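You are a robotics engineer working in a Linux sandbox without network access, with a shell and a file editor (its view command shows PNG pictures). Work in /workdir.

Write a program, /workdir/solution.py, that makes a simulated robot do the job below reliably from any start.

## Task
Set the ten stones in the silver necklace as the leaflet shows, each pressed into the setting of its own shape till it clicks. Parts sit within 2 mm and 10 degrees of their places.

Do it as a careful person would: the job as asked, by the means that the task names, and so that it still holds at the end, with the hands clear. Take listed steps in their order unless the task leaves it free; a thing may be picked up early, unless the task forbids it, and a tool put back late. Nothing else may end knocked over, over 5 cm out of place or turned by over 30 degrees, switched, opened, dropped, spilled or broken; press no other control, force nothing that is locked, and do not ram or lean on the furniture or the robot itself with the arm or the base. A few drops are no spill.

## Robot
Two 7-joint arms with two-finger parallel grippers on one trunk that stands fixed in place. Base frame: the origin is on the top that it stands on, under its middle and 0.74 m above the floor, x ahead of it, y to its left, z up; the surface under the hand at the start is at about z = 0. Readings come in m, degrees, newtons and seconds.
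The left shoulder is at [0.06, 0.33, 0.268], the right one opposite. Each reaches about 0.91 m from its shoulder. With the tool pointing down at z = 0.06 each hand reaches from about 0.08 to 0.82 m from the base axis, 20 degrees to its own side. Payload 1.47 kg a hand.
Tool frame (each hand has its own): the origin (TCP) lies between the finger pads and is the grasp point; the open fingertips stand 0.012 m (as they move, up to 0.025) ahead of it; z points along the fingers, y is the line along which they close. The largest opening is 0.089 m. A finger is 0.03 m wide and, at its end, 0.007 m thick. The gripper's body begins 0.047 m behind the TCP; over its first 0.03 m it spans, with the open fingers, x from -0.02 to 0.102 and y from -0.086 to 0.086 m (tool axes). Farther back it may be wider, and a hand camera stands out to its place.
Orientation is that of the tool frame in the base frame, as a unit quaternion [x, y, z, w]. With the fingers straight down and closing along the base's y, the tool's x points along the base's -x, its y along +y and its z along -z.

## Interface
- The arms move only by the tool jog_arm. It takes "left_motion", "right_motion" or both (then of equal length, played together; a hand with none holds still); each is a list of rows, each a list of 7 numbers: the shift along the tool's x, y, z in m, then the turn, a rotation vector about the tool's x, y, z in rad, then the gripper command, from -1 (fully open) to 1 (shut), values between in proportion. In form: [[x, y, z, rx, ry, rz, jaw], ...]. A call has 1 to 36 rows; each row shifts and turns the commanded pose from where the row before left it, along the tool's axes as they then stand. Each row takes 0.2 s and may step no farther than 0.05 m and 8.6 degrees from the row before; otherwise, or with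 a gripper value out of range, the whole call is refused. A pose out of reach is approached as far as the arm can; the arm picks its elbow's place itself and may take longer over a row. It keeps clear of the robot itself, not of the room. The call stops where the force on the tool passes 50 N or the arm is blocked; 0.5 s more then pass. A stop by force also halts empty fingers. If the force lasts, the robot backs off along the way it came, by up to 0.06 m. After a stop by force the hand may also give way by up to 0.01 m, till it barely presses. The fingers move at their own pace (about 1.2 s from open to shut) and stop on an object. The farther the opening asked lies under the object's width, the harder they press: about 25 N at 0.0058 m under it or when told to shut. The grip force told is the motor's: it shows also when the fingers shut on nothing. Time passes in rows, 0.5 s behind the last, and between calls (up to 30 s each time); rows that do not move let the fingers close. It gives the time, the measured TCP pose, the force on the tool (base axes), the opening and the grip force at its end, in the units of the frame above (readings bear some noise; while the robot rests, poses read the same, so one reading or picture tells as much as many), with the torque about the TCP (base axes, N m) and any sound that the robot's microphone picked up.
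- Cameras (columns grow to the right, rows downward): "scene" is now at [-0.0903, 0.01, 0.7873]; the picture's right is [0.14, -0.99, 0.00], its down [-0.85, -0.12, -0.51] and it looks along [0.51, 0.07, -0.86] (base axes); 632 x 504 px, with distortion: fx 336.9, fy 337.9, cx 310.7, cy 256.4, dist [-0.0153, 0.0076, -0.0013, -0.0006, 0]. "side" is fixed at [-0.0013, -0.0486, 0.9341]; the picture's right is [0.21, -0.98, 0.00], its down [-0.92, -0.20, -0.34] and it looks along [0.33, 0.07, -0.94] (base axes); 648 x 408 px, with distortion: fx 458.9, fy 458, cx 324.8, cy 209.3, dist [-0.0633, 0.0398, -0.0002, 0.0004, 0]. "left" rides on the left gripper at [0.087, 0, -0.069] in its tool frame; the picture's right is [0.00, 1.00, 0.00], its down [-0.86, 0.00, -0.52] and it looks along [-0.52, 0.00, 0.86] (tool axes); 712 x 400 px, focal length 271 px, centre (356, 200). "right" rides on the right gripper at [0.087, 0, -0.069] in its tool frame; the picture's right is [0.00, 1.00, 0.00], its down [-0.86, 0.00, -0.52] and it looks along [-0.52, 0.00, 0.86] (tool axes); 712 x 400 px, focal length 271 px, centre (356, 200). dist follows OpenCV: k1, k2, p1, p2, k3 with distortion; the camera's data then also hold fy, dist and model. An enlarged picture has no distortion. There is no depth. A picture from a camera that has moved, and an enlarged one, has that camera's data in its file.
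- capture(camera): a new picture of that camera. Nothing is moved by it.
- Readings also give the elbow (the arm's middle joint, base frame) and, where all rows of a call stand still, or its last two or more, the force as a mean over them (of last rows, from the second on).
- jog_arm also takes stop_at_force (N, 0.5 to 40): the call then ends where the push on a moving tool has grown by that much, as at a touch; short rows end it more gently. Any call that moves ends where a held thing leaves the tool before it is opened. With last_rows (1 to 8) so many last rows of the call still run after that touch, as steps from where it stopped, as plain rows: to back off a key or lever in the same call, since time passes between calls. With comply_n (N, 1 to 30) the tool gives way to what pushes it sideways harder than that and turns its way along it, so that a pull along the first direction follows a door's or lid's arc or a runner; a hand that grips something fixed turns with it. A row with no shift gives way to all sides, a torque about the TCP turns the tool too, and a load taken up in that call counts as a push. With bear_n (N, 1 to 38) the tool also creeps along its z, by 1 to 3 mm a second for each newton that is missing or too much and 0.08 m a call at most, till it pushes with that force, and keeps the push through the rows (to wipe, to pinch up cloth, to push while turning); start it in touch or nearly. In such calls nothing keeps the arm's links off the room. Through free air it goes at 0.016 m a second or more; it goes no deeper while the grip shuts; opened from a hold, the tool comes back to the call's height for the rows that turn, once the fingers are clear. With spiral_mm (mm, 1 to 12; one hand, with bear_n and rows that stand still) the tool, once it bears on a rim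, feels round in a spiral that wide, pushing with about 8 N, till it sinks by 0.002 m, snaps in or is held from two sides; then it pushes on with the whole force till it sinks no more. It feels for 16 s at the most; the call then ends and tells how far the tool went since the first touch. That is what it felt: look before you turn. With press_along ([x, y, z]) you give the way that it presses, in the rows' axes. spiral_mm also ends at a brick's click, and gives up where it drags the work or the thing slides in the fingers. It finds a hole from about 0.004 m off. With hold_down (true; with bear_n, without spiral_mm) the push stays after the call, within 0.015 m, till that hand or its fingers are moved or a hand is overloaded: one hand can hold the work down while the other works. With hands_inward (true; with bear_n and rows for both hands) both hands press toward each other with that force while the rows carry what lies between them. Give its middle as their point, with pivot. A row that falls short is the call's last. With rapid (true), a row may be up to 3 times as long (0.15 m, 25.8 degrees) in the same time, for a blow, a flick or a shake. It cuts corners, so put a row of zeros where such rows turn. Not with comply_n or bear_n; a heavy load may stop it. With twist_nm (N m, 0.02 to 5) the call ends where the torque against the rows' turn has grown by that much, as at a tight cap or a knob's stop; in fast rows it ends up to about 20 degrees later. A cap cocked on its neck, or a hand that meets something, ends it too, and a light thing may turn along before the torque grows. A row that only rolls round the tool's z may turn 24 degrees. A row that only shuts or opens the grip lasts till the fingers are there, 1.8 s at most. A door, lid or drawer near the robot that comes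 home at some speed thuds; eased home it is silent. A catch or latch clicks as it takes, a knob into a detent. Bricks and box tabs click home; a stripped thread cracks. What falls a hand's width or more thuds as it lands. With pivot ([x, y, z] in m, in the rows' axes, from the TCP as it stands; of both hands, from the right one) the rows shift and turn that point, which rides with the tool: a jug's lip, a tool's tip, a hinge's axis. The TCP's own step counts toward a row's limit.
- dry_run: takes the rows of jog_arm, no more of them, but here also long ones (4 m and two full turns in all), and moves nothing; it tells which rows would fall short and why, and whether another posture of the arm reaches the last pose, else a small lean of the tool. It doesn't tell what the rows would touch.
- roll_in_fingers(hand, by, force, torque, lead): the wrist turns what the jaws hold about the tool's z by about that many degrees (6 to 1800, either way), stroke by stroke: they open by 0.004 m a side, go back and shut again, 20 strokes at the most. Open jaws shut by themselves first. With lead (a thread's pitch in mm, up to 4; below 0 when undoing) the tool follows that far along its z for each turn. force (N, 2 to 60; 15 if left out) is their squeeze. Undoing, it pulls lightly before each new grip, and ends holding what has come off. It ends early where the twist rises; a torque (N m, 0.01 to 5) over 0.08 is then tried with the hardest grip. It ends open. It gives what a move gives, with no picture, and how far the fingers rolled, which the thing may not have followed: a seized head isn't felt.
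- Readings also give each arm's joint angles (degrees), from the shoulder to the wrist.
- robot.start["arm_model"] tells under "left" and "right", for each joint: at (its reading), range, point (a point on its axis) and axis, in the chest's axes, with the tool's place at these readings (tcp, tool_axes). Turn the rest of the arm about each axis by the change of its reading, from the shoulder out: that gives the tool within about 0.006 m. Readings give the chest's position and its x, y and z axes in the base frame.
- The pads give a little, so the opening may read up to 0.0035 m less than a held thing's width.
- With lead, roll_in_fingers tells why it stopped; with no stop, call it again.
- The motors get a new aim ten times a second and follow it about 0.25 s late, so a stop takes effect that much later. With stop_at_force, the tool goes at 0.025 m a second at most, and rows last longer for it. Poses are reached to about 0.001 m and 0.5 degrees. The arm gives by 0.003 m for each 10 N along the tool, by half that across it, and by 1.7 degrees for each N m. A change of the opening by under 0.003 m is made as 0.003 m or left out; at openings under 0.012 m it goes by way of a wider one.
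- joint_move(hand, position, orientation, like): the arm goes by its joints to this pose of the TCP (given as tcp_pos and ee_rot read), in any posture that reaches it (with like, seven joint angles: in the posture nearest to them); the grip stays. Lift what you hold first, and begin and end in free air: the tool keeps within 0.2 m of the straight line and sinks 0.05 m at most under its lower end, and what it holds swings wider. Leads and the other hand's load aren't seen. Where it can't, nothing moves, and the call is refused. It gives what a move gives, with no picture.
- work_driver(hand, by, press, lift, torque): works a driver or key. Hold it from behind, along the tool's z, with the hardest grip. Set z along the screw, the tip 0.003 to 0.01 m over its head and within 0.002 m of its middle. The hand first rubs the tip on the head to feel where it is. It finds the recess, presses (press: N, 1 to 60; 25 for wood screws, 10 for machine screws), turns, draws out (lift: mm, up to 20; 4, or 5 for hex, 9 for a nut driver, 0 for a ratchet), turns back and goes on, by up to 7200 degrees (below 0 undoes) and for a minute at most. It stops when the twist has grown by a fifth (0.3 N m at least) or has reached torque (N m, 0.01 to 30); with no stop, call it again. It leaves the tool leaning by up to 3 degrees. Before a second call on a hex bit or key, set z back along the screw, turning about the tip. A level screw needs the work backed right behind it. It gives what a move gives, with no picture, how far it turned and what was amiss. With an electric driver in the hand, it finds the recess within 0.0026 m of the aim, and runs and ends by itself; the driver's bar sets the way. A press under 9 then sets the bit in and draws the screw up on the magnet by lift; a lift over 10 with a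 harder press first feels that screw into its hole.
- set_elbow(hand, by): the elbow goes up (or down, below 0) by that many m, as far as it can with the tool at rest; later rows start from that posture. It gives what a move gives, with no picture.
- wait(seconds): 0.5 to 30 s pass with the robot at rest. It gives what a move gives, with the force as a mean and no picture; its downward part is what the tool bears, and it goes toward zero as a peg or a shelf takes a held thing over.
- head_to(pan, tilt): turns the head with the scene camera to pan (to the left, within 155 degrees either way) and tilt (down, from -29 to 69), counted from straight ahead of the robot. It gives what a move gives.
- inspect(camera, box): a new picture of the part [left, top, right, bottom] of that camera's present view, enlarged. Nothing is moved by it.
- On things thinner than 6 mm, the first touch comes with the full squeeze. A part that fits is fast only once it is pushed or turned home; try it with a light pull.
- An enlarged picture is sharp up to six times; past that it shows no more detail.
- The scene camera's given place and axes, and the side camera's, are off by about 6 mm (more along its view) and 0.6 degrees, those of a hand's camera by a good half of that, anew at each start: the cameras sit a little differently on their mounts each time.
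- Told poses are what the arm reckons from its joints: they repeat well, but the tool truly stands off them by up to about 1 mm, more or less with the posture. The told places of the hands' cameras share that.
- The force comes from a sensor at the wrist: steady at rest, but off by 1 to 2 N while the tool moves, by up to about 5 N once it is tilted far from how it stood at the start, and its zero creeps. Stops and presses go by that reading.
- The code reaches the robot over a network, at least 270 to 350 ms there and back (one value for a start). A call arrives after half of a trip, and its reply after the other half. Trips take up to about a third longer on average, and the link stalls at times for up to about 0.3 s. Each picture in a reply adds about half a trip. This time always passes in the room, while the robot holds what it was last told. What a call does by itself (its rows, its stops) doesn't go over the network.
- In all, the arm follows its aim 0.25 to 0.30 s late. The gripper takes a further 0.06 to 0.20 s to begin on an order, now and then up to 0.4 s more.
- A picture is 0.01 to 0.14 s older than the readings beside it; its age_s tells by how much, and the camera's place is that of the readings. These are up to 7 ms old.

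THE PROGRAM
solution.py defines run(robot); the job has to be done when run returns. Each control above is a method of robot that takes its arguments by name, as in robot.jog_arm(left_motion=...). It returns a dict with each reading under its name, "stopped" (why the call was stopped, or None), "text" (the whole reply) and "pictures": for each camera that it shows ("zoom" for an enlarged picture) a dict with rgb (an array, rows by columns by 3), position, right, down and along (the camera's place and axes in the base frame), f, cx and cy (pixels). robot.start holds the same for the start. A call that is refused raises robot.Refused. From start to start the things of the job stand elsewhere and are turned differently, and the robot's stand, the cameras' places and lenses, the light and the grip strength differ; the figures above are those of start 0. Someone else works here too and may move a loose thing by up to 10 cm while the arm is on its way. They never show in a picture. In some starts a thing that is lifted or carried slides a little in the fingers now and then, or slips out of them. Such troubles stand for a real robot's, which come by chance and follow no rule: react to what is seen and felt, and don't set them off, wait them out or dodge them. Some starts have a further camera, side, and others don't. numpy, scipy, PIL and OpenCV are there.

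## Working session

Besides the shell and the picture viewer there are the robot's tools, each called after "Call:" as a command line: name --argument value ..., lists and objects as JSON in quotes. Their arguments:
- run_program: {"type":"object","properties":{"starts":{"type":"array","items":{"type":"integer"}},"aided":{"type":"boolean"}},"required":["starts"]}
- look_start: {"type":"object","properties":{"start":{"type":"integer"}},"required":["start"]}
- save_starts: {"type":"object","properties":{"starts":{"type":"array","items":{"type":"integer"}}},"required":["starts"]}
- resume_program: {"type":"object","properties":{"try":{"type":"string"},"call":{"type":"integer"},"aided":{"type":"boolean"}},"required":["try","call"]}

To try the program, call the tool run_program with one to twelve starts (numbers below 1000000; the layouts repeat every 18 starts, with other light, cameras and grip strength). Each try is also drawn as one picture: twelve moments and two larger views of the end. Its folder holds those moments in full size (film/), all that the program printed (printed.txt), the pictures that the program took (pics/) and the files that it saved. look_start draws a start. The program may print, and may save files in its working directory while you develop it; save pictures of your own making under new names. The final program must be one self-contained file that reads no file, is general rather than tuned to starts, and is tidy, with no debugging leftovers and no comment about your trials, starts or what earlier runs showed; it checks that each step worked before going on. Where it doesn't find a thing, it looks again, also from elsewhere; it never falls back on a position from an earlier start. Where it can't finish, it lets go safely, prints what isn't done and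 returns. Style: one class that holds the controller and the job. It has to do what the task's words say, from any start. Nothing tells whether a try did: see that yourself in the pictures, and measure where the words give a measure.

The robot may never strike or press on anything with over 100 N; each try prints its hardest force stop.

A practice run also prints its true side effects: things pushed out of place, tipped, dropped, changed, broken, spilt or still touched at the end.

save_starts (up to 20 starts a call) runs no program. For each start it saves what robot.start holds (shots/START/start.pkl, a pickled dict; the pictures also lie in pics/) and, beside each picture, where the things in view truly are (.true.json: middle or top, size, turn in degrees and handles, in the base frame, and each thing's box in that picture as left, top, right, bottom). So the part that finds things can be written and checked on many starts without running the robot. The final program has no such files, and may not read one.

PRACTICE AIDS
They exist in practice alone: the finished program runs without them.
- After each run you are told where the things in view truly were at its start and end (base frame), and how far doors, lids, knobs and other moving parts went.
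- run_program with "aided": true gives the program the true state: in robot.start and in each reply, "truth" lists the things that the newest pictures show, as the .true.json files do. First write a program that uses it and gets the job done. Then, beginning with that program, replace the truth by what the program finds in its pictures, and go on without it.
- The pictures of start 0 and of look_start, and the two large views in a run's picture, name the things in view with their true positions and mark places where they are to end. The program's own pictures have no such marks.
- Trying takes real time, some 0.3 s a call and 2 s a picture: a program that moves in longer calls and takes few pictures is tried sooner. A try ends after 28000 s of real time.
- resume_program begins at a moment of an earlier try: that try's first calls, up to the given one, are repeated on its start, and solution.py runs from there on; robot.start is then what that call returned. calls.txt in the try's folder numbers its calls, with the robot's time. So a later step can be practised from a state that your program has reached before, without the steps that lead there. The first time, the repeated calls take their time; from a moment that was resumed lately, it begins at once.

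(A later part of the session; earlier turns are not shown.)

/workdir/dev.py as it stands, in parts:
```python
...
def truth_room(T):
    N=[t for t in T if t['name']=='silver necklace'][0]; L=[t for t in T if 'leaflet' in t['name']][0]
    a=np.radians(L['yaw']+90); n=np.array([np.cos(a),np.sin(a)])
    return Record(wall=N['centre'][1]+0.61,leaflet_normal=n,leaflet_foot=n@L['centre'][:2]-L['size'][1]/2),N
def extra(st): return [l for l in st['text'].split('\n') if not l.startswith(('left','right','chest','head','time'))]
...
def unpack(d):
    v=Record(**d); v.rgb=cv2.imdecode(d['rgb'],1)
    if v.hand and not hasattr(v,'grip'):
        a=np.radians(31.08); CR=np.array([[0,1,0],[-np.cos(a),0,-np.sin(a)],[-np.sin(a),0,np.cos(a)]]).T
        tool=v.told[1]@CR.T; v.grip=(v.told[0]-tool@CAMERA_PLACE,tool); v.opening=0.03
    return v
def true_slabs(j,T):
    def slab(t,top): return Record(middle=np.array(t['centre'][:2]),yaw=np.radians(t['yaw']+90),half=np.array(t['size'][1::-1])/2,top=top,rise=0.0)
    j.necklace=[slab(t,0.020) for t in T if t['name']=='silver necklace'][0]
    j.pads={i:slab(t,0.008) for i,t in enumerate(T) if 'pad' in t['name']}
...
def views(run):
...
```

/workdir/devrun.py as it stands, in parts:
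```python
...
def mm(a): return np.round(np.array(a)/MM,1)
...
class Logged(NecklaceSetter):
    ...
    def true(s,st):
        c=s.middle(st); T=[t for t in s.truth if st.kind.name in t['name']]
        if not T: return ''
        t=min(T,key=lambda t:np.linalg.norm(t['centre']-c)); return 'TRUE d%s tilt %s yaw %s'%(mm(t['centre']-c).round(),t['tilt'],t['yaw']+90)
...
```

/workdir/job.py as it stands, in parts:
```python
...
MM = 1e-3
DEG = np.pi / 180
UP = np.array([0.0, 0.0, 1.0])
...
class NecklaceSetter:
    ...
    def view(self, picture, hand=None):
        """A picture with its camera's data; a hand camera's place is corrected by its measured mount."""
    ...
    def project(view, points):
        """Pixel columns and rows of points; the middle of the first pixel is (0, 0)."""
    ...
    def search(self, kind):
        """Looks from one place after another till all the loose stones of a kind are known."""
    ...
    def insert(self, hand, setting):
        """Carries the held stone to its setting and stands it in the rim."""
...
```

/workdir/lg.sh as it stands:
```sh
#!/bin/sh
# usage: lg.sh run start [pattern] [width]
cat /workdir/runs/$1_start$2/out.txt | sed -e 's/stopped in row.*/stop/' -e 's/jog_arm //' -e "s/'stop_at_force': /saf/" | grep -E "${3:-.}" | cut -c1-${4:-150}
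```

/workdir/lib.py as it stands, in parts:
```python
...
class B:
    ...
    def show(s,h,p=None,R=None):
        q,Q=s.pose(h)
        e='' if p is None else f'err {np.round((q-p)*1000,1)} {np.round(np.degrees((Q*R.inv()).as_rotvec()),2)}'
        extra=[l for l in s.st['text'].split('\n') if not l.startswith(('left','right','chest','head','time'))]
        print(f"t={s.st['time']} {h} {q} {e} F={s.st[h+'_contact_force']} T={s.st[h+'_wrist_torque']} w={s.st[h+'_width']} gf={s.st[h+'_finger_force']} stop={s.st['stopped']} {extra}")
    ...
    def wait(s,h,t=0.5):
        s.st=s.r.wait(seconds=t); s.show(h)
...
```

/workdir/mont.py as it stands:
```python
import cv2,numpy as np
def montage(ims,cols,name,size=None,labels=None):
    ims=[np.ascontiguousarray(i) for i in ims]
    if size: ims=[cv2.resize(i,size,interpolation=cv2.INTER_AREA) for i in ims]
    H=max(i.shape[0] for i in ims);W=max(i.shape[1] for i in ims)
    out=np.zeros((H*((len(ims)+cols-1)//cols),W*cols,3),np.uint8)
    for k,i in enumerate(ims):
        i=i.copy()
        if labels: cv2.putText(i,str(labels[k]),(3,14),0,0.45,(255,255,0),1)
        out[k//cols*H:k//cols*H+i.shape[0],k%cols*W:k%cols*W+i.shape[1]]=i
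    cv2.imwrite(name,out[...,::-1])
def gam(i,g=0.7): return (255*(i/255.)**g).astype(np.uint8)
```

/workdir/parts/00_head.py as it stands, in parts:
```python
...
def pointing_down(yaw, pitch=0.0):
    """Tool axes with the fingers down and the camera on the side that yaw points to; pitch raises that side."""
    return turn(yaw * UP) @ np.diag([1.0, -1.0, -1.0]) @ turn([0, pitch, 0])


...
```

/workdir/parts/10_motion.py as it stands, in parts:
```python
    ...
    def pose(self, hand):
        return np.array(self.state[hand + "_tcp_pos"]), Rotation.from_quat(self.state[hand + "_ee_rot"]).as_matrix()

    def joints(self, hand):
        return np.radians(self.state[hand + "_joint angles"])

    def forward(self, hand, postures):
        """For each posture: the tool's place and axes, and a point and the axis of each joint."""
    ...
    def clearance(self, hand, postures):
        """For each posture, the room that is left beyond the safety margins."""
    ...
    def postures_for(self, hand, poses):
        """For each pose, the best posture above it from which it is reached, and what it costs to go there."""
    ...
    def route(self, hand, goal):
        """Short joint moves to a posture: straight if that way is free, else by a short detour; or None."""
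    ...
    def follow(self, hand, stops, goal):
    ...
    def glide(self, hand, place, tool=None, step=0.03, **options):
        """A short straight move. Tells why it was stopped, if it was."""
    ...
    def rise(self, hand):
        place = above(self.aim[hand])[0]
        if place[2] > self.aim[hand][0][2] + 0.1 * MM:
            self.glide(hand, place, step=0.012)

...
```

Call:
run_program --starts '[42,43,45,46,47,49]' --aided true

```text
start 42: the program ran to its end; ended at 1226 s after 723 calls; force stops 0; side effects: none; picture: runs/023_start42/film.png
truly, at the start (base frame, m): large oval turquoise middle [0.381, 0.147, 0.012], turned 76.0 degrees; amber drop middle [0.246, -0.252, 0.014], turned 100.0 degrees; oval amethyst middle [0.233, -0.302, 0.014], turned -109.0 degrees; oval amethyst middle [0.184, 0.16, 0.006], turned -162.0 degrees; square jade middle [0.307, 0.178, 0.014], turned 137.0 degrees; square jade middle [0.345, -0.291, 0.014], turned -84.0 degrees; six-sided lapis middle [0.287, -0.195, 0.009], turned 22.0 degrees; six-sided lapis middle [0.238, 0.271, 0.006], turned 52.0 degrees; round carnelian middle [0.185, 0.26, 0.006], turned 179.0 degrees; round carnelian middle [0.208, -0.182, 0.006], turned -161.0 degrees; necklace leaflet middle [0.563, 0.031, 0.133], turned -90.0 degrees; cream stone pad middle [0.283, 0.19, 0.004], turned -86.0 degrees; silver necklace middle [0.31, -0.03, 0.013], turned -90.0 degrees; grey stone pad middle [0.286, -0.266, 0.004], turned -84.0 degrees
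truly, at the end (base frame, m): large oval turquoise middle [0.256, -0.03, 0.028], turned -90.0 degrees; amber drop middle [0.214, -0.03, 0.028], turned -90.0 degrees; oval amethyst middle [0.267, -0.068, 0.028], turned -91.0 degrees; oval amethyst middle [0.267, 0.008, 0.028], turned -91.0 degrees; square jade middle [0.287, 0.035, 0.027], turned 179.0 degrees; square jade middle [0.287, -0.095, 0.027], turned 180.0 degrees; six-sided lapis middle [0.314, -0.111, 0.028], turned 90.0 degrees; six-sided lapis middle [0.314, 0.051, 0.028], turned 90.0 degrees; round carnelian middle [0.345, 0.057, 0.028], turned -98.0 degrees; round carnelian middle [0.345, -0.117, 0.028], turned 174.0 degrees
Setback: the necklace's edges are not clear
Setback: the right arm was stopped: stopped (right hand): the held thing left the tool; the commanded pose is now the measured one
Setback: the left arm was stopped: stopped (left hand): the held thing left the tool; the commanded pose is now the measured one
Setback: the jade is not where it was
Setback: the lapis does not enter its setting
Setback: the fingers did not close on the lapis
Setback: the left arm was stopped: stopped (left hand): the held thing left the tool; the commanded pose is now the measured one
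All ten stones are set.

start 43: the program ran to its end; ended at 887 s after 527 calls; force stops 0; side effects: none; picture: runs/023_start43/film.png
truly, at the start (base frame, m): large oval turquoise middle [0.343, 0.258, 0.015], turned 154.0 degrees; amber drop middle [0.22, -0.251, 0.014], turned -48.0 degrees; oval amethyst middle [0.272, -0.302, 0.014], turned 10.0 degrees; oval amethyst middle [0.379, 0.263, 0.014], turned -105.0 degrees; square jade middle [0.3, 0.119, 0.006], turned -135.0 degrees; square jade middle [0.336, -0.277, 0.014], turned -88.0 degrees; six-sided lapis middle [0.298, -0.255, 0.014], turned 49.0 degrees; six-sided lapis middle [0.181, 0.183, 0.006], turned 102.0 degrees; round carnelian middle [0.184, 0.26, 0.006], turned 113.0 degrees; round carnelian middle [0.208, -0.206, 0.014], turned 142.0 degrees; necklace leaflet middle [0.558, -0.036, 0.133], turned -93.0 degrees; cream stone pad middle [0.297, 0.204, 0.004], turned -88.0 degrees; silver necklace middle [0.31, -0.03, 0.013], turned -90.0 degrees; grey stone pad middle [0.279, -0.249, 0.004], turned -88.0 degrees
truly, at the end (base frame, m): large oval turquoise middle [0.256, -0.03, 0.028], turned 92.0 degrees; amber drop middle [0.214, -0.03, 0.028], turned -90.0 degrees; oval amethyst middle [0.267, -0.068, 0.028], turned 91.0 degrees; oval amethyst middle [0.267, 0.008, 0.028], turned -87.0 degrees; square jade middle [0.287, 0.035, 0.027], turned -180.0 degrees; square jade middle [0.287, -0.095, 0.027], turned -180.0 degrees; six-sided lapis middle [0.314, -0.111, 0.028], turned -30.0 degrees; six-sided lapis middle [0.314, 0.051, 0.028], turned 91.0 degrees; round carnelian middle [0.345, 0.057, 0.028], turned 155.0 degrees; round carnelian middle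 [0.345, -0.117, 0.028], turned 133.0 degrees
Setback: the fingers met something beside the carnelian
Setback: the fingers met something beside the carnelian
Setback: the fingers met something beside the carnelian
Setback: the fingers met something beside the carnelian
Setback: the fingers met something beside the carnelian
Setback: the carnelian does not enter its setting
All ten stones are set.

start 45: the program ran to its end; ended at 954 s after 555 calls; force stops 0; side effects: none; picture: runs/023_start45/film.png
truly, at the start (base frame, m): large oval turquoise middle [0.376, 0.179, 0.012], turned -95.0 degrees; amber drop middle [0.268, -0.259, 0.014], turned -85.0 degrees; oval amethyst middle [0.224, -0.285, 0.014], turned -115.0 degrees; oval amethyst middle [0.349, 0.279, 0.006], turned 113.0 degrees; square jade middle [0.266, 0.135, 0.014], turned -170.0 degrees; square jade middle [0.336, -0.285, 0.014], turned -90.0 degrees; six-sided lapis middle [0.276, -0.2, 0.014], turned -153.0 degrees; six-sided lapis middle [0.232, 0.272, 0.006], turned -84.0 degrees; round carnelian middle [0.315, 0.236, 0.014], turned -82.0 degrees; round carnelian middle [0.379, -0.288, 0.006], turned -65.0 degrees; necklace leaflet middle [0.57, 0.058, 0.133], turned -87.0 degrees; cream stone pad middle [0.28, 0.195, 0.004], turned -90.0 degrees; silver necklace middle [0.31, -0.03, 0.013], turned -90.0 degrees; grey stone pad middle [0.28, -0.255, 0.004], turned -90.0 degrees
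truly, at the end (base frame, m): large oval turquoise middle [0.256, -0.03, 0.028], turned -91.0 degrees; amber drop middle [0.214, -0.03, 0.028], turned -90.0 degrees; oval amethyst middle [0.267, -0.068, 0.028], turned 90.0 degrees; oval amethyst middle [0.267, 0.008, 0.028], turned -89.0 degrees; square jade middle [0.287, 0.035, 0.027], turned -180.0 degrees; square jade middle [0.287, -0.095, 0.027], turned -180.0 degrees; six-sided lapis middle [0.314, -0.111, 0.028], turned 150.0 degrees; six-sided lapis middle [0.314, 0.051, 0.028], turned -90.0 degrees; round carnelian middle [0.345, 0.057, 0.028], turned 12.0 degrees; round carnelian middle [0.345, -0.117, 0.028], turned 25.0 degrees
Setback: the left arm finds no free way
Setback: the left arm finds no free way
Setback: the left arm finds no free way
Setback: the left arm finds no free way
Setback: the left arm finds no free way
All ten stones are set.

start 46: the program ran to its end; ended at 879 s after 525 calls; force stops 0; side effects: none; picture: runs/023_start46/film.png
truly, at the start (base frame, m): large oval turquoise middle [0.396, 0.137, 0.015], turned 172.0 degrees; amber drop middle [0.324, -0.192, 0.014], turned 33.0 degrees; oval amethyst middle [0.274, -0.279, 0.014], turned -116.0 degrees; oval amethyst middle [0.247, 0.238, 0.014], turned 18.0 degrees; square jade middle [0.333, 0.14, 0.014], turned -83.0 degrees; square jade middle [0.386, -0.28, 0.014], turned -91.0 degrees; six-sided lapis middle [0.335, -0.234, 0.014], turned -9.0 degrees; six-sided lapis middle [0.292, 0.271, 0.006], turned -5.0 degrees; round carnelian middle [0.399, 0.255, 0.014], turned 27.0 degrees; round carnelian middle [0.333, -0.338, 0.006], turned -33.0 degrees; grey stone pad middle [0.331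, -0.25, 0.004], turned -91.0 degrees; silver necklace middle [0.36, -0.03, 0.013], turned -90.0 degrees; necklace leaflet middle [0.633, 0.011, 0.133], turned -90.0 degrees; cream stone pad middle [0.334, 0.194, 0.004], turned -89.0 degrees
truly, at the end (base frame, m): large oval turquoise middle [0.306, -0.03, 0.028], turned 89.0 degrees; amber drop middle [0.264, -0.03, 0.028], turned -90.0 degrees; oval amethyst middle [0.317, -0.068, 0.028], turned -90.0 degrees; oval amethyst middle [0.317, 0.008, 0.028], turned -91.0 degrees; square jade middle [0.337, 0.035, 0.027], turned 0.0 degrees; square jade middle [0.337, -0.095, 0.027], turned 0.0 degrees; six-sided lapis middle [0.364, -0.111, 0.028], turned -31.0 degrees; six-sided lapis middle [0.364, 0.051, 0.028], turned -30.0 degrees; round carnelian middle [0.395, 0.057, 0.028], turned -46.0 degrees; round carnelian middle [0.395, -0.117, 0.028], turned -152.0 degrees
Setback: the fingers did not close on the jade
Setback: the jade is not where it was
Setback: the right arm was stopped: stopped (right hand): the held thing left the tool; the commanded pose is now the measured one
All ten stones are set.

start 47: the program ran to its end; ended at 762 s after 476 calls; force stops 0; side effects: none; picture: runs/023_start47/film.png
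truly, at the start (base frame, m): large oval turquoise middle [0.347, 0.219, 0.015], turned -90.0 degrees; amber drop middle [0.297, -0.246, 0.014], turned -179.0 degrees; oval amethyst middle [0.269, -0.136, 0.011], turned -159.0 degrees; oval amethyst middle [0.208, 0.236, 0.014], turned -93.0 degrees; square jade middle [0.298, 0.195, 0.014], turned 155.0 degrees; square jade middle [0.336, -0.235, 0.014], turned -90.0 degrees; six-sided lapis middle [0.248, -0.192, 0.014], turned -53.0 degrees; six-sided lapis middle [0.278, 0.321, 0.006], turned 107.0 degrees; round carnelian middle [0.375, 0.3, 0.014], turned -143.0 degrees; round carnelian middle [0.381, -0.215, 0.006], turned -162.0 degrees; necklace leaflet middle [0.558, 0.01, 0.133], turned -91.0 degrees; silver necklace middle [0.31, 0.02, 0.013], turned -90.0 degrees; cream stone pad middle [0.291, 0.249, 0.004], turned -90.0 degrees; grey stone pad middle [0.28, -0.205, 0.004], turned -90.0 degrees
truly, at the end (base frame, m): large oval turquoise middle [0.256, 0.02, 0.028], turned -91.0 degrees; amber drop middle [0.214, 0.02, 0.028], turned -90.0 degrees; oval amethyst middle [0.267, -0.018, 0.028], turned -88.0 degrees; oval amethyst middle [0.267, 0.058, 0.028], turned -90.0 degrees; square jade middle [0.287, 0.085, 0.027], turned 180.0 degrees; square jade middle [0.287, -0.045, 0.027], turned -90.0 degrees; six-sided lapis middle [0.314, -0.061, 0.028], turned -150.0 degrees; six-sided lapis middle [0.314, 0.101, 0.028], turned 150.0 degrees; round carnelian middle [0.345, 0.107, 0.028], turned 81.0 degrees; round carnelian middle [0.345, -0.067, 0.028], turned -121.0 degrees
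Setback: the left arm was stopped: stopped (left hand): the held thing left the tool; the commanded pose is now the measured one
All ten stones are set.

start 49: the program ran to its end; ended at 824 s after 481 calls; force stops 0; side effects: none; picture: runs/023_start49/film.png
truly, at the start (base frame, m): large oval turquoise middle [0.394, 0.224, 0.015], turned -99.0 degrees; amber drop middle [0.356, -0.186, 0.014], turned -54.0 degrees; oval amethyst middle [0.36, -0.139, 0.01], turned -41.0 degrees; oval amethyst middle [0.298, 0.305, 0.014], turned 136.0 degrees; square jade middle [0.267, 0.23, 0.014], turned -90.0 degrees; square jade middle [0.391, -0.242, 0.014], turned -95.0 degrees; six-sided lapis middle [0.299, -0.24, 0.014], turned 104.0 degrees; six-sided lapis middle [0.365, 0.316, 0.009], turned -148.0 degrees; round carnelian middle [0.228, 0.222, 0.006], turned 151.0 degrees; round carnelian middle [0.461, -0.196, 0.007], turned 85.0 degrees; necklace leaflet middle [0.631, 0.007, 0.133], turned -90.0 degrees; silver necklace middle [0.36, 0.02, 0.013], turned -90.0 degrees; grey stone pad middle [0.338, -0.208, 0.004], turned -95.0 degrees; cream stone pad middle [0.33, 0.245, 0.004], turned -90.0 degrees
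truly, at the end (base frame, m): large oval turquoise middle [0.306, 0.02, 0.028], turned -89.0 degrees; amber drop middle [0.264, 0.02, 0.028], turned -90.0 degrees; oval amethyst middle [0.317, 0.058, 0.028], turned -89.0 degrees; oval amethyst middle [0.317, -0.018, 0.028], turned 90.0 degrees; square jade middle [0.337, 0.085, 0.027], turned -90.0 degrees; square jade middle [0.337, -0.045, 0.027], turned 0.0 degrees; six-sided lapis middle [0.364, -0.061, 0.028], turned 90.0 degrees; six-sided lapis middle [0.364, 0.101, 0.028], turned -30.0 degrees; round carnelian middle [0.395, 0.107, 0.028], turned -119.0 degrees; round carnelian middle [0.395, -0.067, 0.028], turned -4.0 degrees
All ten stones are set.
```

```bash
cd /workdir; cat > sb.sh <<'EOF'
#!/bin/sh
# usage: sb.sh run start pattern before after
grep -B${4:-4} -A${5:-0} -E "$3" /workdir/runs/$1_start$2/out.txt | sed -e 's/stopped in row.*/stop/' -e 's/jog_arm //' -e "s/'stop_at_force': /saf/" | cut -c1-${6:-140}
EOF
chmod +x sb.sh; grep -h FINAL runs/023*/out.txt | cut -c1-200; ./sb.sh 023 43 "met something|not enter" 4; echo; ./sb.sh 023 45 "no free" 3; echo;  ./sb.sh 023 42 "not clear|not enter|not close" 5 2;  ./sb.sh 023 46 "not close" 4 3; grep -h "35}" runs/023*/out.txt | wc -l
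```

```text
722 1225s FINAL tur 0.0/28/0/0 amb 0.1/28/0/0 ame 0.2/28/1/0 ame 0.2/28/1/0 jad 0.3/27/0/0 jad 0.3/27/0/0 lap 0.4/28/0/0 lap 0.4/28/0/0 car 0.4/28/0/0 car 0.4/28/1/0
526 887s FINAL tur 0.0/28/1/0 amb 0.1/28/0/0 ame 0.2/28/3/0 ame 0.2/28/1/0 jad 0.3/27/0/0 jad 0.3/27/0/0 lap 0.4/28/1/0 lap 0.4/28/0/0 car 0.4/28/2/0 car 0.4/28/2/0
554 953s FINAL tur 0.0/28/1/0 amb 0.1/28/0/0 ame 0.2/28/1/0 ame 0.2/28/0/0 jad 0.3/27/0/0 jad 0.3/27/0/0 lap 0.4/28/0/0 lap 0.4/28/0/0 car 0.4/28/2/0 car 0.4/28/2/0
524 878s FINAL tur 0.0/28/0/0 amb 0.1/28/0/0 ame 0.2/28/1/0 ame 0.2/28/0/0 jad 0.3/27/0/0 jad 0.3/27/0/0 lap 0.4/28/0/0 lap 0.4/28/0/0 car 0.4/28/1/0 car 0.4/28/1/0
475 762s FINAL tur 0.0/28/1/0 amb 0.1/28/0/0 ame 0.2/28/0/0 ame 0.2/28/2/0 jad 0.3/27/0/0 jad 0.3/27/0/0 lap 0.4/28/0/0 lap 0.4/28/0/0 car 0.4/28/1/0 car 0.4/28/0/0
480 823s FINAL tur 0.0/28/1/0 amb 0.1/28/0/0 ame 0.2/28/1/0 ame 0.2/28/0/0 jad 0.3/27/0/0 jad 0.3/27/0/0 lap 0.4/28/0/0 lap 0.4/28/0/0 car 0.4/28/0/0 car 0.4/28/3/0
327 517s pose right carnelian [184.6 259.4   0.3] tilt 1 yaw -136 sup 0.90 patch 0.8 lead 6.7 TRUE d[-1.  1. -0.] tilt 0 yaw 203.0
327 517s pick right cost 3.1 pitch -10 w 14.0 play 0.0 x 3.5 depth 3.4 RELEASE -10
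330 527s   refit [-0.7 -0.3  0.1] spin -0.3 sup 0.85 patch 0.3 TRUE d[-0. -0.  0.] tilt 0 yaw 203.0
332 530s     {saf3} z 30.1 [-0.9, -0.1, 0.3] stop
332 532s SETBACK the fingers met something beside the carnelian work_on/pick/pick
--
342 549s pose right carnelian [184.5 259.3   0.5] tilt 2 yaw -119 sup 0.90 patch 1.1 lead 5.9 TRUE d[-1.  1. -0.] tilt 0 yaw 203.0
342 549s pick right cost 3.1 pitch -10 w 14.0 play 0.0 x 3.5 depth 3.4 RELEASE -10
346 559s   refit [-0.3 -0.3  0.1] spin -0.3 sup 0.86 patch 0.2 TRUE d[-0.  0.  0.] tilt 0 yaw 203.0
348 562s     {saf3} z 30.1 [-0.7, 0.0, 0.2] stop
348 564s SETBACK the fingers met something beside the carnelian work_on/pick/pick
--
357 580s pose right carnelian [184.7 259.6   0.3] tilt 2 yaw -122 sup 0.90 patch 0.8 lead 6.9 TRUE d[-1.  0. -0.] tilt 0 yaw 203.0
357 580s pick right cost 3.2 pitch -10 w 14.0 play 0.0 x 3.5 depth 3.4 RELEASE -10
360 590s   refit [-0.7  0.1  0.1] spin -0.2 sup 0.83 patch 0.3 TRUE d[-0.  0.  0.] tilt 0 yaw 203.0
362 593s     {saf3} z 29.9 [-0.5, 0.3, 0.0] stop
362 595s SETBACK the fingers met something beside the carnelian work_on/pick/pick
--
371 611s pose right carnelian [184.4 259.7   0.4] tilt 2 yaw 56 sup 0.90 patch 2.0 lead 6.5 TRUE d[-0.  0. -0.] tilt 0 yaw 203.0
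371 611s pick right cost 3.1 pitch -10 w 14.0 play 0.0 x 3.5 depth 3.4 RELEASE -10
375 622s   refit [-1.  -0.2  0.2] spin -0.2 sup 0.84 patch 0.4 TRUE d[ 0. -0.  0.] tilt 0 yaw 203.0
377 625s     {saf3} z 30.5 [-0.7, 0.0, 0.2] stop
377 627s SETBACK the fingers met something beside the carnelian work_on/pick/pick
--
401 672s pose right carnelian [184.1 259.7   0.5] tilt 2 yaw 61 sup 0.88 patch 1.2 lead 5.4 TRUE d[-0.  0. -0.] tilt 0 yaw 203.0
401 672s pick right cost 3.6 pitch -10 w 14.0 play 0.0 x 3.5 depth 3.4 RELEASE -10
405 683s   refit [-0.8 -0.1  0.1] spin 0.0 sup 0.85 patch 0.4 TRUE d[ 1. -0. -0.] tilt 0 yaw 203.0
407 686s     {saf3} z 30.4 [-0.7, -0.2, 0.2] stop
407 688s SETBACK the fingers met something beside the carnelian work_on/pick/pick
--
439 751s   refit [-0.1 -0.2 -0. ] spin 0.1 sup 0.97 patch 10.4 TRUE d[ 0.  0. -0.] tilt 0 yaw 246.0
442 756s   width 14.1 held [-0.3  0.  28.4]
446 760s   necklace [310.6 -30.8] rise -0.6 yaw -0.12 116
447 760s   slide sup 0.64 shift -0.25 pitch 0
450 766s SETBACK the carnelian does not enter its setting work_on/insert

231 406s pose left amethyst [ 223.2 -285.5    8.2] tilt 1 yaw -25 sup 0.82 patch 2.5 lead 11.7 TRUE d[ 1.  0. -0.] tilt 0 yaw -25.0
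231 406s pick left cost 3.3 pitch 0 w 16.0 play 0.0 x 0.0 depth 2.8 
233 410s REFUSED joint_move [ 0.21  -0.237  0.141] it found no way there; nothing moved
233 410s SETBACK the left arm finds no free way work_on/pick/pick/travel
--
242 424s pose left amethyst [ 223.2 -285.4    8.2] tilt 1 yaw -25 sup 0.83 patch 2.0 lead 10.8 TRUE d[ 1.  0. -0.] tilt 0 yaw -25.0
242 424s pick left cost 4.5 pitch 0 w 16.1 play 0.1 x 0.0 depth 2.8 
244 428s REFUSED joint_move [ 0.262 -0.241  0.111] it found no way there; nothing moved
244 428s SETBACK the left arm finds no free way work_on/pick/pick/travel
--
252 444s pose left amethyst [ 223.4 -285.3    8.1] tilt 1 yaw -25 sup 0.82 patch 2.2 lead 12.0 TRUE d[ 1.  0. -0.] tilt 0 yaw -25.0
252 444s pick left cost 23.2 pitch 0 w 16.0 play 0.0 x 0.0 depth 2.8 
256 452s REFUSED joint_move [ 0.223 -0.285  0.081] it found no way there; nothing moved
256 452s SETBACK the left arm finds no free way work_on/pick/pick/travel
--
264 464s pose left amethyst [ 223.2 -285.5    8.2] tilt 1 yaw -24 sup 0.83 patch 1.8 lead 11.0 TRUE d[ 1.  0. -0.] tilt 0 yaw -25.0
264 464s pick left cost 24.6 pitch 0 w 16.1 play 0.1 x 0.0 depth 2.8 
268 473s REFUSED joint_move [ 0.223 -0.285  0.081] it found no way there; nothing moved
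268 473s SETBACK the left arm finds no free way work_on/pick/pick/travel
--
292 516s pose left amethyst [ 223.1 -285.4    8.1] tilt 1 yaw -25 sup 0.84 patch 1.7 lead 12.3 TRUE d[ 1.  0. -0.] tilt 0 yaw -25.0
292 516s pick left cost 43.5 pitch 0 w 16.1 play 0.1 x 0.0 depth 2.8 
294 520s REFUSED joint_move [ 0.192 -0.233  0.081] it found no way there; nothing moved
294 520s SETBACK the left arm finds no free way work_on/pick/pick/travel

106 182s pick left cost 3.5 pitch 0 w 18.0 play 0.0 x -0.0 depth 3.3 
110 190s   refit [-0.4 -0.4 -0. ] spin 0.1 sup 0.92 patch 2.5 TRUE d[-1. -0. -0.] tilt 0 yaw 190.0
113 196s   width 18.0 held [ 4.5  0.  28.5]
120 208s scan left [310.5 -30.    0. ] 9
120 208s   necklace [309.3 -28.8] rise 0.5 yaw 0.54 166
120 208s SETBACK the necklace's edges are not clear work_on/insert/fit_necklace/fit_necklace
120 208s == work amber [-100.5    0.     0. ]
122 212s     {saf3} z 49.2 [0.4, 0.3, 0.3] stop
--
463 785s pick right cost 3.4 pitch 0 w 15.6 play 0.0 x -8.0 depth 2.8 
467 792s   refit [-0.  -0.2  0. ] spin 0.9 sup 0.87 patch 5.9 TRUE d[-0.  0.  0.] tilt 0 yaw 142.0
470 798s   width 15.6 held [-7.7  0.  28.9]
475 805s   necklace [309.5 -30.6] rise -0.4 yaw 0.04 58
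476 805s   slide sup 0.70 shift 1.00 pitch 0
479 811s SETBACK the lapis does not enter its setting work_on/insert
479 811s == work lapis [ 4.2 81.4  0. ]
482 814s     {saf3} z 50.3 [0.2, 0.5, 1.1] stop
--
515 867s == work lapis [  4.2 -81.4   0. ]
528 888s pose left lapis [ 289.7 -198.4    5.2] tilt 47 yaw -180 sup 0.89 patch 6.8 lead 23.9 TRUE d[-1. -1. -0.] tilt 47 yaw 112.0
528 888s pick left cost 8.1 pitch 30 w 18.0 play 1.1 x 0.8 depth 1.4 RELEASE -10
532 898s   refit [-0.7  0.8 -0.4] spin 0.7 sup 0.90 patch 5.1 TRUE d[-0. -1. -0.] tilt 47 yaw 112.0
535 903s     {} z 32.6 [0.2, 0.2, 1.8] stop
536 907s SETBACK the fingers did not close on the lapis work_on/pick/pick
536 907s == work lapis [  4.2 -81.4   0. ]
545 921s pose left lapis [ 292.2 -202.7    4.4] tilt 34 yaw 121 sup 0.86 patch 9.0 lead 12.1 TRUE d[-1. -0. -0.] tilt 33 yaw 116.0
186 309s == work jade [-23.1  64.8   0. ]
200 331s pose right jade [332.1 139.1   8. ] tilt 0 yaw 7 sup 0.92 patch 1.3 lead 10.1 TRUE d[1. 1. 0.] tilt 0 yaw 7.0
200 331s pick right cost 3.0 pitch 0 w 16.0 play 0.0 x 0.0 depth 2.3 
204 338s   refit [ 0.6  0.1 -0. ] spin 0.9 sup 0.87 patch 1.2 TRUE d[0. 1. 0.] tilt 0 yaw 7.0
208 345s SETBACK the fingers did not close on the jade work_on/pick/pick
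208 345s == work jade [-23.1  64.8   0. ]
212 349s SETBACK the jade is not where it was work_on/examine/close_up
212 349s == work jade [-23.1  64.8   0. ]
0
```

```bash
cd /workdir; export OMP_NUM_THREADS=1 OPENBLAS_NUM_THREADS=1; ./lg.sh 023 43 . 170 | sed -n '/^377 /,/^470 /p' | grep -v "^4[0-9]* [0-9]*s   refit" | head -50; grep -h "^[0-9]* [0-9]*s ready" runs/023_start43/out.txt | cut -c1-700; cat > t_show.py <<'EOF'
from dev import *
from mont import *
import sys
out=[];lab=[]
for a in sys.argv[1:]:
    run,ns=a.split(':'); ns=[int(n) for n in ns.split(',')]
    for d in views(run):
        if d.n in ns: out.append(gam(unpack(d.view).rgb)); lab.append(f'{run} {d.n} {d.tag[:30]}')
montage(out,2,'v/show.png',labels=lab)
EOF
python t_show.py 023_start43:330,446,447 023_start42:117,118,475
```

```text
377 625s     {saf3} z 30.5 [-0.7, 0.0, 0.2] stop
377 627s SETBACK the fingers met something beside the carnelian work_on/pick/pick
381 634s scan right [309.5 -30.3   0. ] 2
381 634s   necklace [310.7 -30.2] rise 0.9 yaw 0.33 136
383 638s scan right [ 307.8 -255.3    0.3] 2
388 646s scan left [309.5 -30.3   0. ] 2
388 646s   necklace [309.1 -30.7] rise 0.7 yaw -0.07 150
391 652s scan left [311.1 194.7   0.3] 2
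391 652s == work carnelian [35.3 87.2  0. ]
401 672s pose right carnelian [184.1 259.7   0.5] tilt 2 yaw 61 sup 0.88 patch 1.2 lead 5.4 TRUE d[-0.  0. -0.] tilt 0 yaw 203.0
401 672s pick right cost 3.6 pitch -10 w 14.0 play 0.0 x 3.5 depth 3.4 RELEASE -10
407 686s     {saf3} z 30.4 [-0.7, -0.2, 0.2] stop
407 688s SETBACK the fingers met something beside the carnelian work_on/pick/pick
407 688s == work carnelian [35.3 87.2  0. ]
416 703s pose right carnelian [184.  259.7   0.4] tilt 2 yaw -80 sup 0.90 patch 1.2 lead 6.0 TRUE d[-0.  0. -0.] tilt 0 yaw 203.0
416 703s pick right cost 3.5 pitch -10 w 14.0 play 0.0 x 3.5 depth 3.4 RELEASE -10
422 720s   width 14.1 held [ 5.3  0.  29.9]
427 731s   let go [339.8 -29.9  19.3] tilt 0 yaw -38.2 off [ 73.2 -38.1  -5.8] w 14.1
429 734s == work carnelian [35.3 87.2  0. ]
436 744s pose right carnelian [340.1 -29.8  20.1] tilt 2 yaw -150 sup 0.98 patch 4.6 lead 10.1 TRUE d[ 0. -0. -0.] tilt 0 yaw 246.0
436 744s pick right cost 2.3 pitch 0 w 14.0 play 0.0 x 0.0 depth 2.8 
442 756s   width 14.1 held [-0.3  0.  28.4]
446 760s   necklace [310.6 -30.8] rise -0.6 yaw -0.12 116
447 760s   slide sup 0.64 shift -0.25 pitch 0
450 766s SETBACK the carnelian does not enter its setting work_on/insert
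450 766s == work carnelian [35.3 87.2  0. ]
453 773s   let go [341.1 -30.6  20. ] tilt 0 yaw -120.1 off [ 73.6 -38.   -4.2] w 14.1
462 788s pose right carnelian [340.1 -30.8  20. ] tilt 0 yaw 150 sup 0.98 patch 5.9 lead 9.0 TRUE d[-0. -0. -0.] tilt 0 yaw -84.0
462 788s pick right cost 2.2 pitch 0 w 14.0 play 0.0 x 0.0 depth 2.8 
468 799s   width 14.1 held [ 0.1 -0.  28.6]
472 804s   necklace [310.2 -30.7] rise -0.5 yaw 0.05 91
473 804s   slide sup 0.68 shift -0.25 pitch 0
477 811s   let go [346.3  57.5  23.9] tilt 0 yaw 119.9 off [ 0.9  1.  -0.4] w 14.1
483 818s     {saf3} z 61.2 [-0.7, 0.2, 0.3] stop
484 819s     {'bear_n': 27} z 59.4 [-4.6, -6.3, 28.8] heard: snap
485 823s == work carnelian [ 35.3 -87.2   0. ]
498 843s pose left carnelian [ 207.  -206.     8.1] tilt 1 yaw -81 sup 0.91 patch 1.0 lead 8.8 TRUE d[ 1.  0. -0.] tilt 0 yaw 232.0
498 843s pick left cost 2.1 pitch 0 w 14.0 play 0.0 x 0.0 depth 2.8 
502 850s   refit [ 0.2 -0.4 -0. ] spin 0.0 sup 0.90 patch 1.1 TRUE d[ 1.  0. -0.] tilt 0 yaw 232.0
505 856s   width 14.1 held [ 0.3 -0.  29. ]
509 862s   necklace [309.8 -30.5] rise 0.7 yaw -0.47 65
510 862s   slide sup 0.70 shift -0.25 pitch 4
514 868s   let go [ 344.4 -117.9   22.7] tilt 4 yaw -90.5 off [ 0.1  0.1 -2.8] w 14.1
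517 871s   refit [ 0.   0.1 -0. ] spin 0.1 sup 0.94 patch 14.0 TRUE d[1. 0. 0.] tilt 0 yaw 223.0
520 875s     {saf3} z 59.0 [-0.6, -0.3, 1.1] stop
521 876s     {'bear_n': 27} z 57.5 [-3.7, 5.0, 26.8] heard: snap
526 887s FINAL tur 0.0/28/1/0 amb 0.1/28/0/0 ame 0.2/28/3/0 ame 0.2/28/1/0 jad 0.3/27/0/0 jad 0.3/27/0/0 lap 0.4/28/1/0 lap 0.4/28/0/0 car 0.4/28/2/0 car 0.4/28/2/0
35 61s ready namespace(middle=array([ 0.3091, -0.0306]), yaw=np.float64(-0.0032626832636424145), half=array([0.1225, 0.125 ]), top=0.02, rise=np.float64(-3.564952395661368e-06)) {'right': namespace(middle=array([ 0.2792, -0.2485]), yaw=np.float64(0.036125040986793464), half=array([0.0875, 0.0625]), top=0.008, rise=np.float64(-2.9556114237517405e-08)), 'left': namespace(middle=array([0.2971, 0.2036]), yaw=np.float64(0.027174882157113518), half=array([0.0875, 0.0625]), top=0.008, rise=np.float64(9.501123479648253e-07))} namespace(wall=np.float64(0.577420210150516), leaflet_normal=array([ 0.9986, -0.0523]), leaflet_foot=np.float64(0.4610630747956013)) {'right': array([-0.4 , -0.4 ,  2.  , -0.48
```

View /workdir/v/show.png

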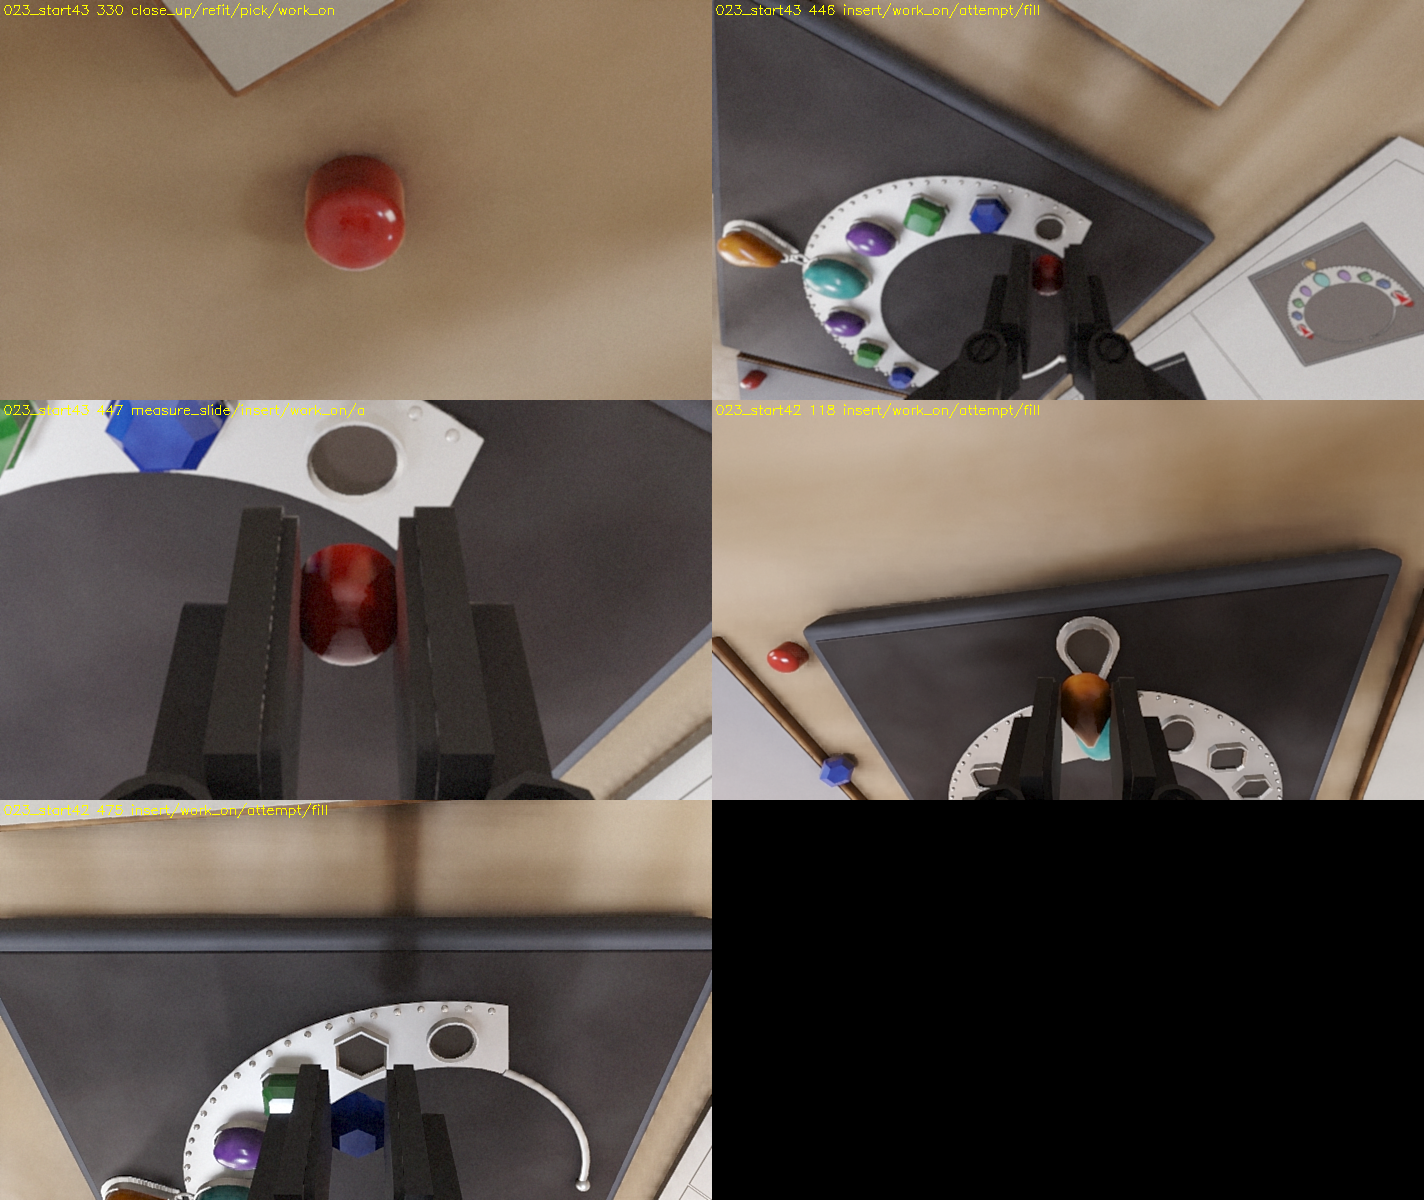

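```bash
cd /workdir; grep "^332 " runs/023_start43/out.txt | cut -c1-260; cat > solution.py <<'EOF'
import sys; sys.path.insert(0,'/workdir')
from devrun import *
def run(robot):
    j=Logged(robot); h='right'; j.busy_hand=h; j.opening[h]=0.02
    p0,R=j.pose(h); print(p0,R.round(2),np.degrees(j.joints(h)).round())
    robot.head_to(pan=45,tilt=69)
    v=j.view(robot.capture(camera='scene')['pictures']['scene']); c=j.project(v,p0+0.05*UP)
    a=robot.inspect(camera='scene',box=[int(c[0]-110),int(c[1]-88),int(c[0]+110),int(c[1]+88)])['pictures']['zoom']['rgb']
    b=robot.capture(camera='right')['pictures']['right']['rgb']
    from mont import montage,gam
    montage([gam(a),gam(b)],2,'probe.png')
    for i in range(8):
        j.glide(h,j.aim[h][0]-0.7*MM*UP); j.state=robot.wait(seconds=0.5); print(mm(j.pose(h)[0]),j.state[h+'_contact_force'],j.state[h+'_wrist_torque'])
EOF
```

```text
332 530s     jog_arm {'stop_at_force': 3} z 30.1 [-0.9, -0.1, 0.3] stopped in row 5 (right hand): the force on the tool changed by as much as was asked; the commanded pose now lies on the row's line, as far along as t
332 532s SETBACK the fingers met something beside the carnelian work_on/pick/pick
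332 532s == work carnelian [35.3 87.2  0. ]
```

Call:
resume_program --try "023_start43" --call 332

```text
start 43: the program ran to its end; ended at 555 s after 20 calls; force stops 0; side effects: none; picture: runs/024_start43/film.png
truly, at the start (base frame, m): large oval turquoise middle [0.343, 0.258, 0.015], turned 154.0 degrees; amber drop middle [0.22, -0.251, 0.014], turned -48.0 degrees; oval amethyst middle [0.272, -0.302, 0.014], turned 10.0 degrees; oval amethyst middle [0.379, 0.263, 0.014], turned -105.0 degrees; square jade middle [0.3, 0.119, 0.006], turned -135.0 degrees; square jade middle [0.336, -0.277, 0.014], turned -88.0 degrees; six-sided lapis middle [0.298, -0.255, 0.014], turned 49.0 degrees; six-sided lapis middle [0.181, 0.183, 0.006], turned 102.0 degrees; round carnelian middle [0.184, 0.26, 0.006], turned 113.0 degrees; round carnelian middle [0.208, -0.206, 0.014], turned 142.0 degrees; necklace leaflet middle [0.558, -0.036, 0.133], turned -93.0 degrees; cream stone pad middle [0.297, 0.204, 0.004], turned -88.0 degrees; silver necklace middle [0.31, -0.03, 0.013], turned -90.0 degrees; grey stone pad middle [0.279, -0.249, 0.004], turned -88.0 degrees
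truly, at the end (base frame, m): large oval turquoise middle [0.256, -0.03, 0.028], turned 92.0 degrees; amber drop middle [0.214, -0.03, 0.028], turned -90.0 degrees; oval amethyst middle [0.267, -0.068, 0.028], turned 91.0 degrees; oval amethyst middle [0.267, 0.008, 0.028], turned -87.0 degrees; square jade middle [0.287, 0.035, 0.027], turned -180.0 degrees; square jade middle [0.287, -0.095, 0.027], turned -180.0 degrees; six-sided lapis middle [0.314, -0.111, 0.028], turned -30.0 degrees; six-sided lapis middle [0.314, 0.051, 0.028], turned 91.0 degrees; round carnelian middle [0.184, 0.26, 0.006], turned 113.0 degrees; round carnelian middle [0.208, -0.206, 0.014], turned 142.0 degrees; cream stone pad middle [0.297, 0.204, 0.004], turned -88.0 degrees; silver necklace middle [0.31, -0.03, 0.013], turned -90.0 degrees
[0.1848 0.2598 0.0301] [[ 0.85 -0.51 -0.15]
 [-0.5  -0.86  0.09]
 [-0.17  0.   -0.99]] [ 55.  41.  24.  98.  -9.  41. 110.]
[184.9 260.   30. ] [-0.8, -0.3, 2.1] [0.03, -0.11, 0.0]
[184.9 260.   30. ] [-0.9, -0.2, 2.1] [0.02, -0.12, 0.0]
[185.  260.2  30. ] [-1.0, -1.2, 3.8] [-0.01, -0.12, -0.01]
[184.9 260.2  30. ] [-0.5, -1.0, 5.1] [-0.03, -0.14, -0.01]
[184.9 260.2  30. ] [-0.6, -0.9, 5.0] [-0.03, -0.14, 0.0]
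[185.  260.3  29.9] [-0.8, -1.8, 6.7] [-0.08, -0.16, -0.01]
[185.1 260.3  29.9] [-0.8, -2.9, 8.6] [-0.12, -0.13, -0.01]
[185.1 260.3  29.9] [-0.8, -2.7, 8.4] [-0.13, -0.13, -0.01]
```

View /workdir/runs/024_start43/probe.png

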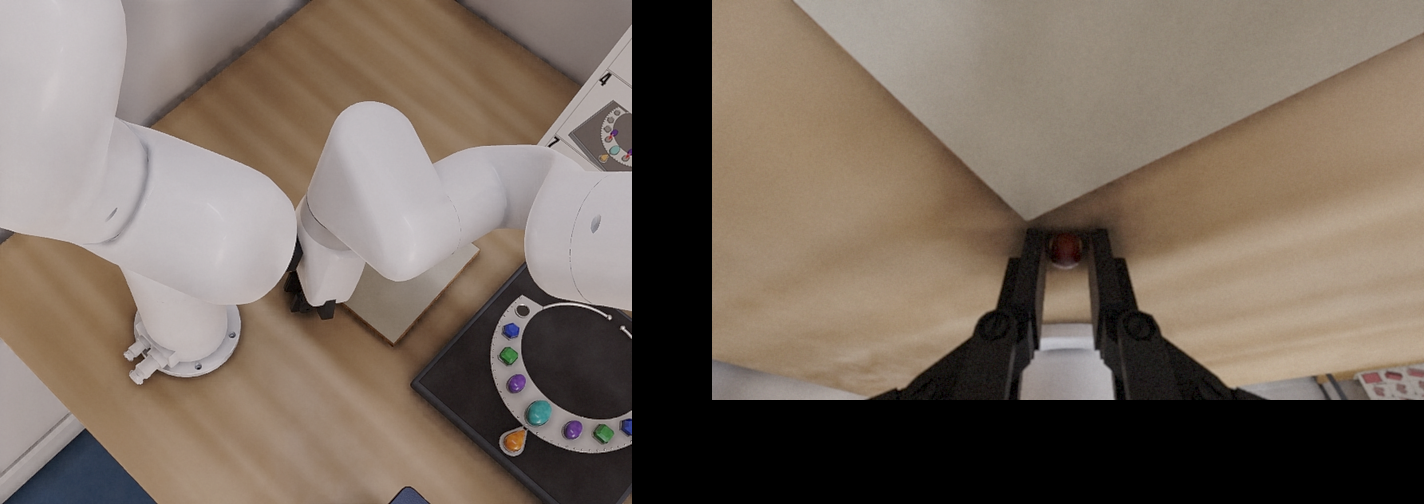

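```bash
cd /workdir; cat > t_z.py <<'EOF'
import re,glob,sys
H=dict(turquoise=14,amber=13,amethyst=12,jade=11,lapis=12,carnelian=12)
for f in sorted(glob.glob('runs/02[03]_*/out.txt')+glob.glob('runs/02[5-9]_*/out.txt')):
    o={'r':[],'l':[]}
    for l in open(f):
        if '== work' in l: k=l.split()[4]
        if ' pick ' in l: h=l.split()[3][0]
        if 'necklace [' in l: rise=float(l.split('rise')[1].split()[0])
        if 'heard' in l and 'bear_n' in l: o[h].append('%.1f(%.1f)'%(float(re.search(r' z (\S+)',l)[1])-H[k]-45.5,rise))
    print(f[5:16],'R',' '.join(o['r']),' L',' '.join(o['l']))
EOF
python t_z.py; grep "ready" runs/023_start43/out.txt | cut -c640-900
```

```text
020_start37 R 0.1(-0.1) 0.4(0.1) 0.9(-0.2) 0.1(0.1) -0.2(0.2)  L 0.2(0.0) 0.9(-0.1) 1.4(-0.1) 0.9(0.4) 0.5(0.5)
020_start39 R -0.4(-0.1) 0.3(-0.1) 0.2(-0.3) -0.6(-0.1)  L 0.1(-0.5) 0.8(-0.1) 0.9(-0.3) 0.5(-0.5) 0.8(0.1) 0.6(0.3)
020_start40 R -0.3(-0.1) 0.2(-0.2) 0.6(-0.3) 0.0(0.2) -0.4(-0.2)  L -0.7(-0.9) -0.4(0.1) -0.1(-0.2) -0.6(-0.4) -0.8(0.3)
020_start41 R -0.3(0.1) 0.3(0.2) 0.7(-0.4) -0.1(0.3) -0.2(-0.1)  L -0.2(-0.1) 0.3(0.2) 0.7(0.0) 0.2(0.1) 0.1(0.8)
020_start48 R 0.4(-0.1) 0.6(-0.4) 1.1(-0.7) 0.1(-0.7)  L -0.3(0.2) 0.2(0.0) 0.9(-0.1) -0.1(0.1) 0.1(0.0) -0.2(-0.3)
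020_start52 R -0.1(0.2) -0.4(0.1) 1.0(-0.0) 0.0(-0.1)  L 0.4(0.2) 0.3(0.0) 0.8(0.2) 0.2(0.0) 0.0(-0.2) -0.3(0.3)
023_start42 R -0.1(-0.2) 0.4(-0.3) 0.9(-0.5) 0.2(0.1) -0.1(-0.1)  L -1.3(0.0) -0.6(0.0) -0.2(0.4) -1.1(1.0) -1.4(1.1)
023_start43 R 3.0(-0.1) 2.1(-0.2) 1.9(-0.5)  L -0.1(-0.0) -0.3(-0.1) 0.5(0.3) 0.5(0.2) 1.0(0.3) 0.2(0.3) 0.0(0.7)
023_start45 R 0.2(-0.1) 1.1(-0.1) 0.4(-0.2) 0.1(-0.4) 0.0(0.8)  L -0.4(0.1) 0.3(0.4) 0.3(0.4) 1.0(-0.0) 0.1(0.0)
023_start46 R -0.5(-0.3) 0.0(-0.1) 0.3(-0.6) 0.5(-0.3) -0.3(0.2)  L -0.3(0.1) 0.2(-0.0) 0.0(0.2) -0.3(-0.5) -0.7(0.1)
023_start47 R -0.3(-0.5) 0.1(-0.1) 0.9(-0.3) 0.0(0.4)  L -1.1(-0.7) -0.5(-0.1) -0.2(0.3) -0.6(0.2) -0.9(-0.3) -1.1(0.7)
023_start49 R 0.2(0.2) 0.7(-0.3) 0.6(-0.4) -0.7(0.4)  L -0.4(0.1) -0.3(-0.1) 0.2(-0.0) 0.1(0.2) 0.0(0.0) -0.1(0.6)
610630747956013)) {'right': array([-0.4 , -0.4 ,  2.  , -0.48,  0.28,  0.06]), 'left': array([ 1.5 ,  0.8 , -0.2 , -0.1 , -0.19, -0.1 ])} [('carn', array([184., 260.,   7.])), ('amet', array([378., 263.,  15.])), ('jade', array([299., 118.,   7.])), ('turq', ar
```

```bash
cd /workdir; sed -n 228,236p runs/023_start45/calls.txt; cat > solution.py <<'EOF'
import sys; sys.path.insert(0,'/workdir')
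from devrun import *
def run(robot):
    j=Logged(robot); h='left'; j.busy_hand=h; j.opening[h]=0.022
    T=json.load(open('/workdir/shots/9/pics/000_scene.true.json'))['things']; true_slabs(j,T); j.room=truth_room(T)[0]
    print(j.pose(h)[0],np.degrees(j.joints(h)).round(),np.degrees(j.joints('right')).round())
    for yaw in (-25,155,65,245):
        pose=(np.array([0.2232,-0.2855,0.0366]),pointing_down(yaw*DEG))
        q,c=j.postures_for(h,[pose]); print(yaw,c,np.degrees(q[0]).round())
        if not np.isfinite(c[0]): continue
        stops=j.route(h,q[0])
        for s in stops:
            p,R=[a[0] for a in j.forward(h,s)[:2]]
            ok=j.follow(h,[s],(p,R)); print('  ',np.degrees(s).round(),p.round(3),'clear %.0f'%(j.clearance(h,s)[0]/MM),ok)
            if not ok:
                r=j.glide(h,p,R); print('     glide',r,mm(j.pose(h)[0]-p),np.degrees(j.joints(h)-s).round(),extra(j.state))
        r=j.glide(h,pose[0]+0.012*UP); print('  down',r,mm(j.pose(h)[0]-pose[0])); j.rise(h)
EOF
```

```text
228 401.1 s joint_move
229 401.5 s inspect
230 406.2 s joint_move
231 406.6 s inspect
232 410.1 s jog_arm
233 411.8 s jog_arm
234 415.1 s joint_move
235 415.6 s inspect
236 416.2 s inspect
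```

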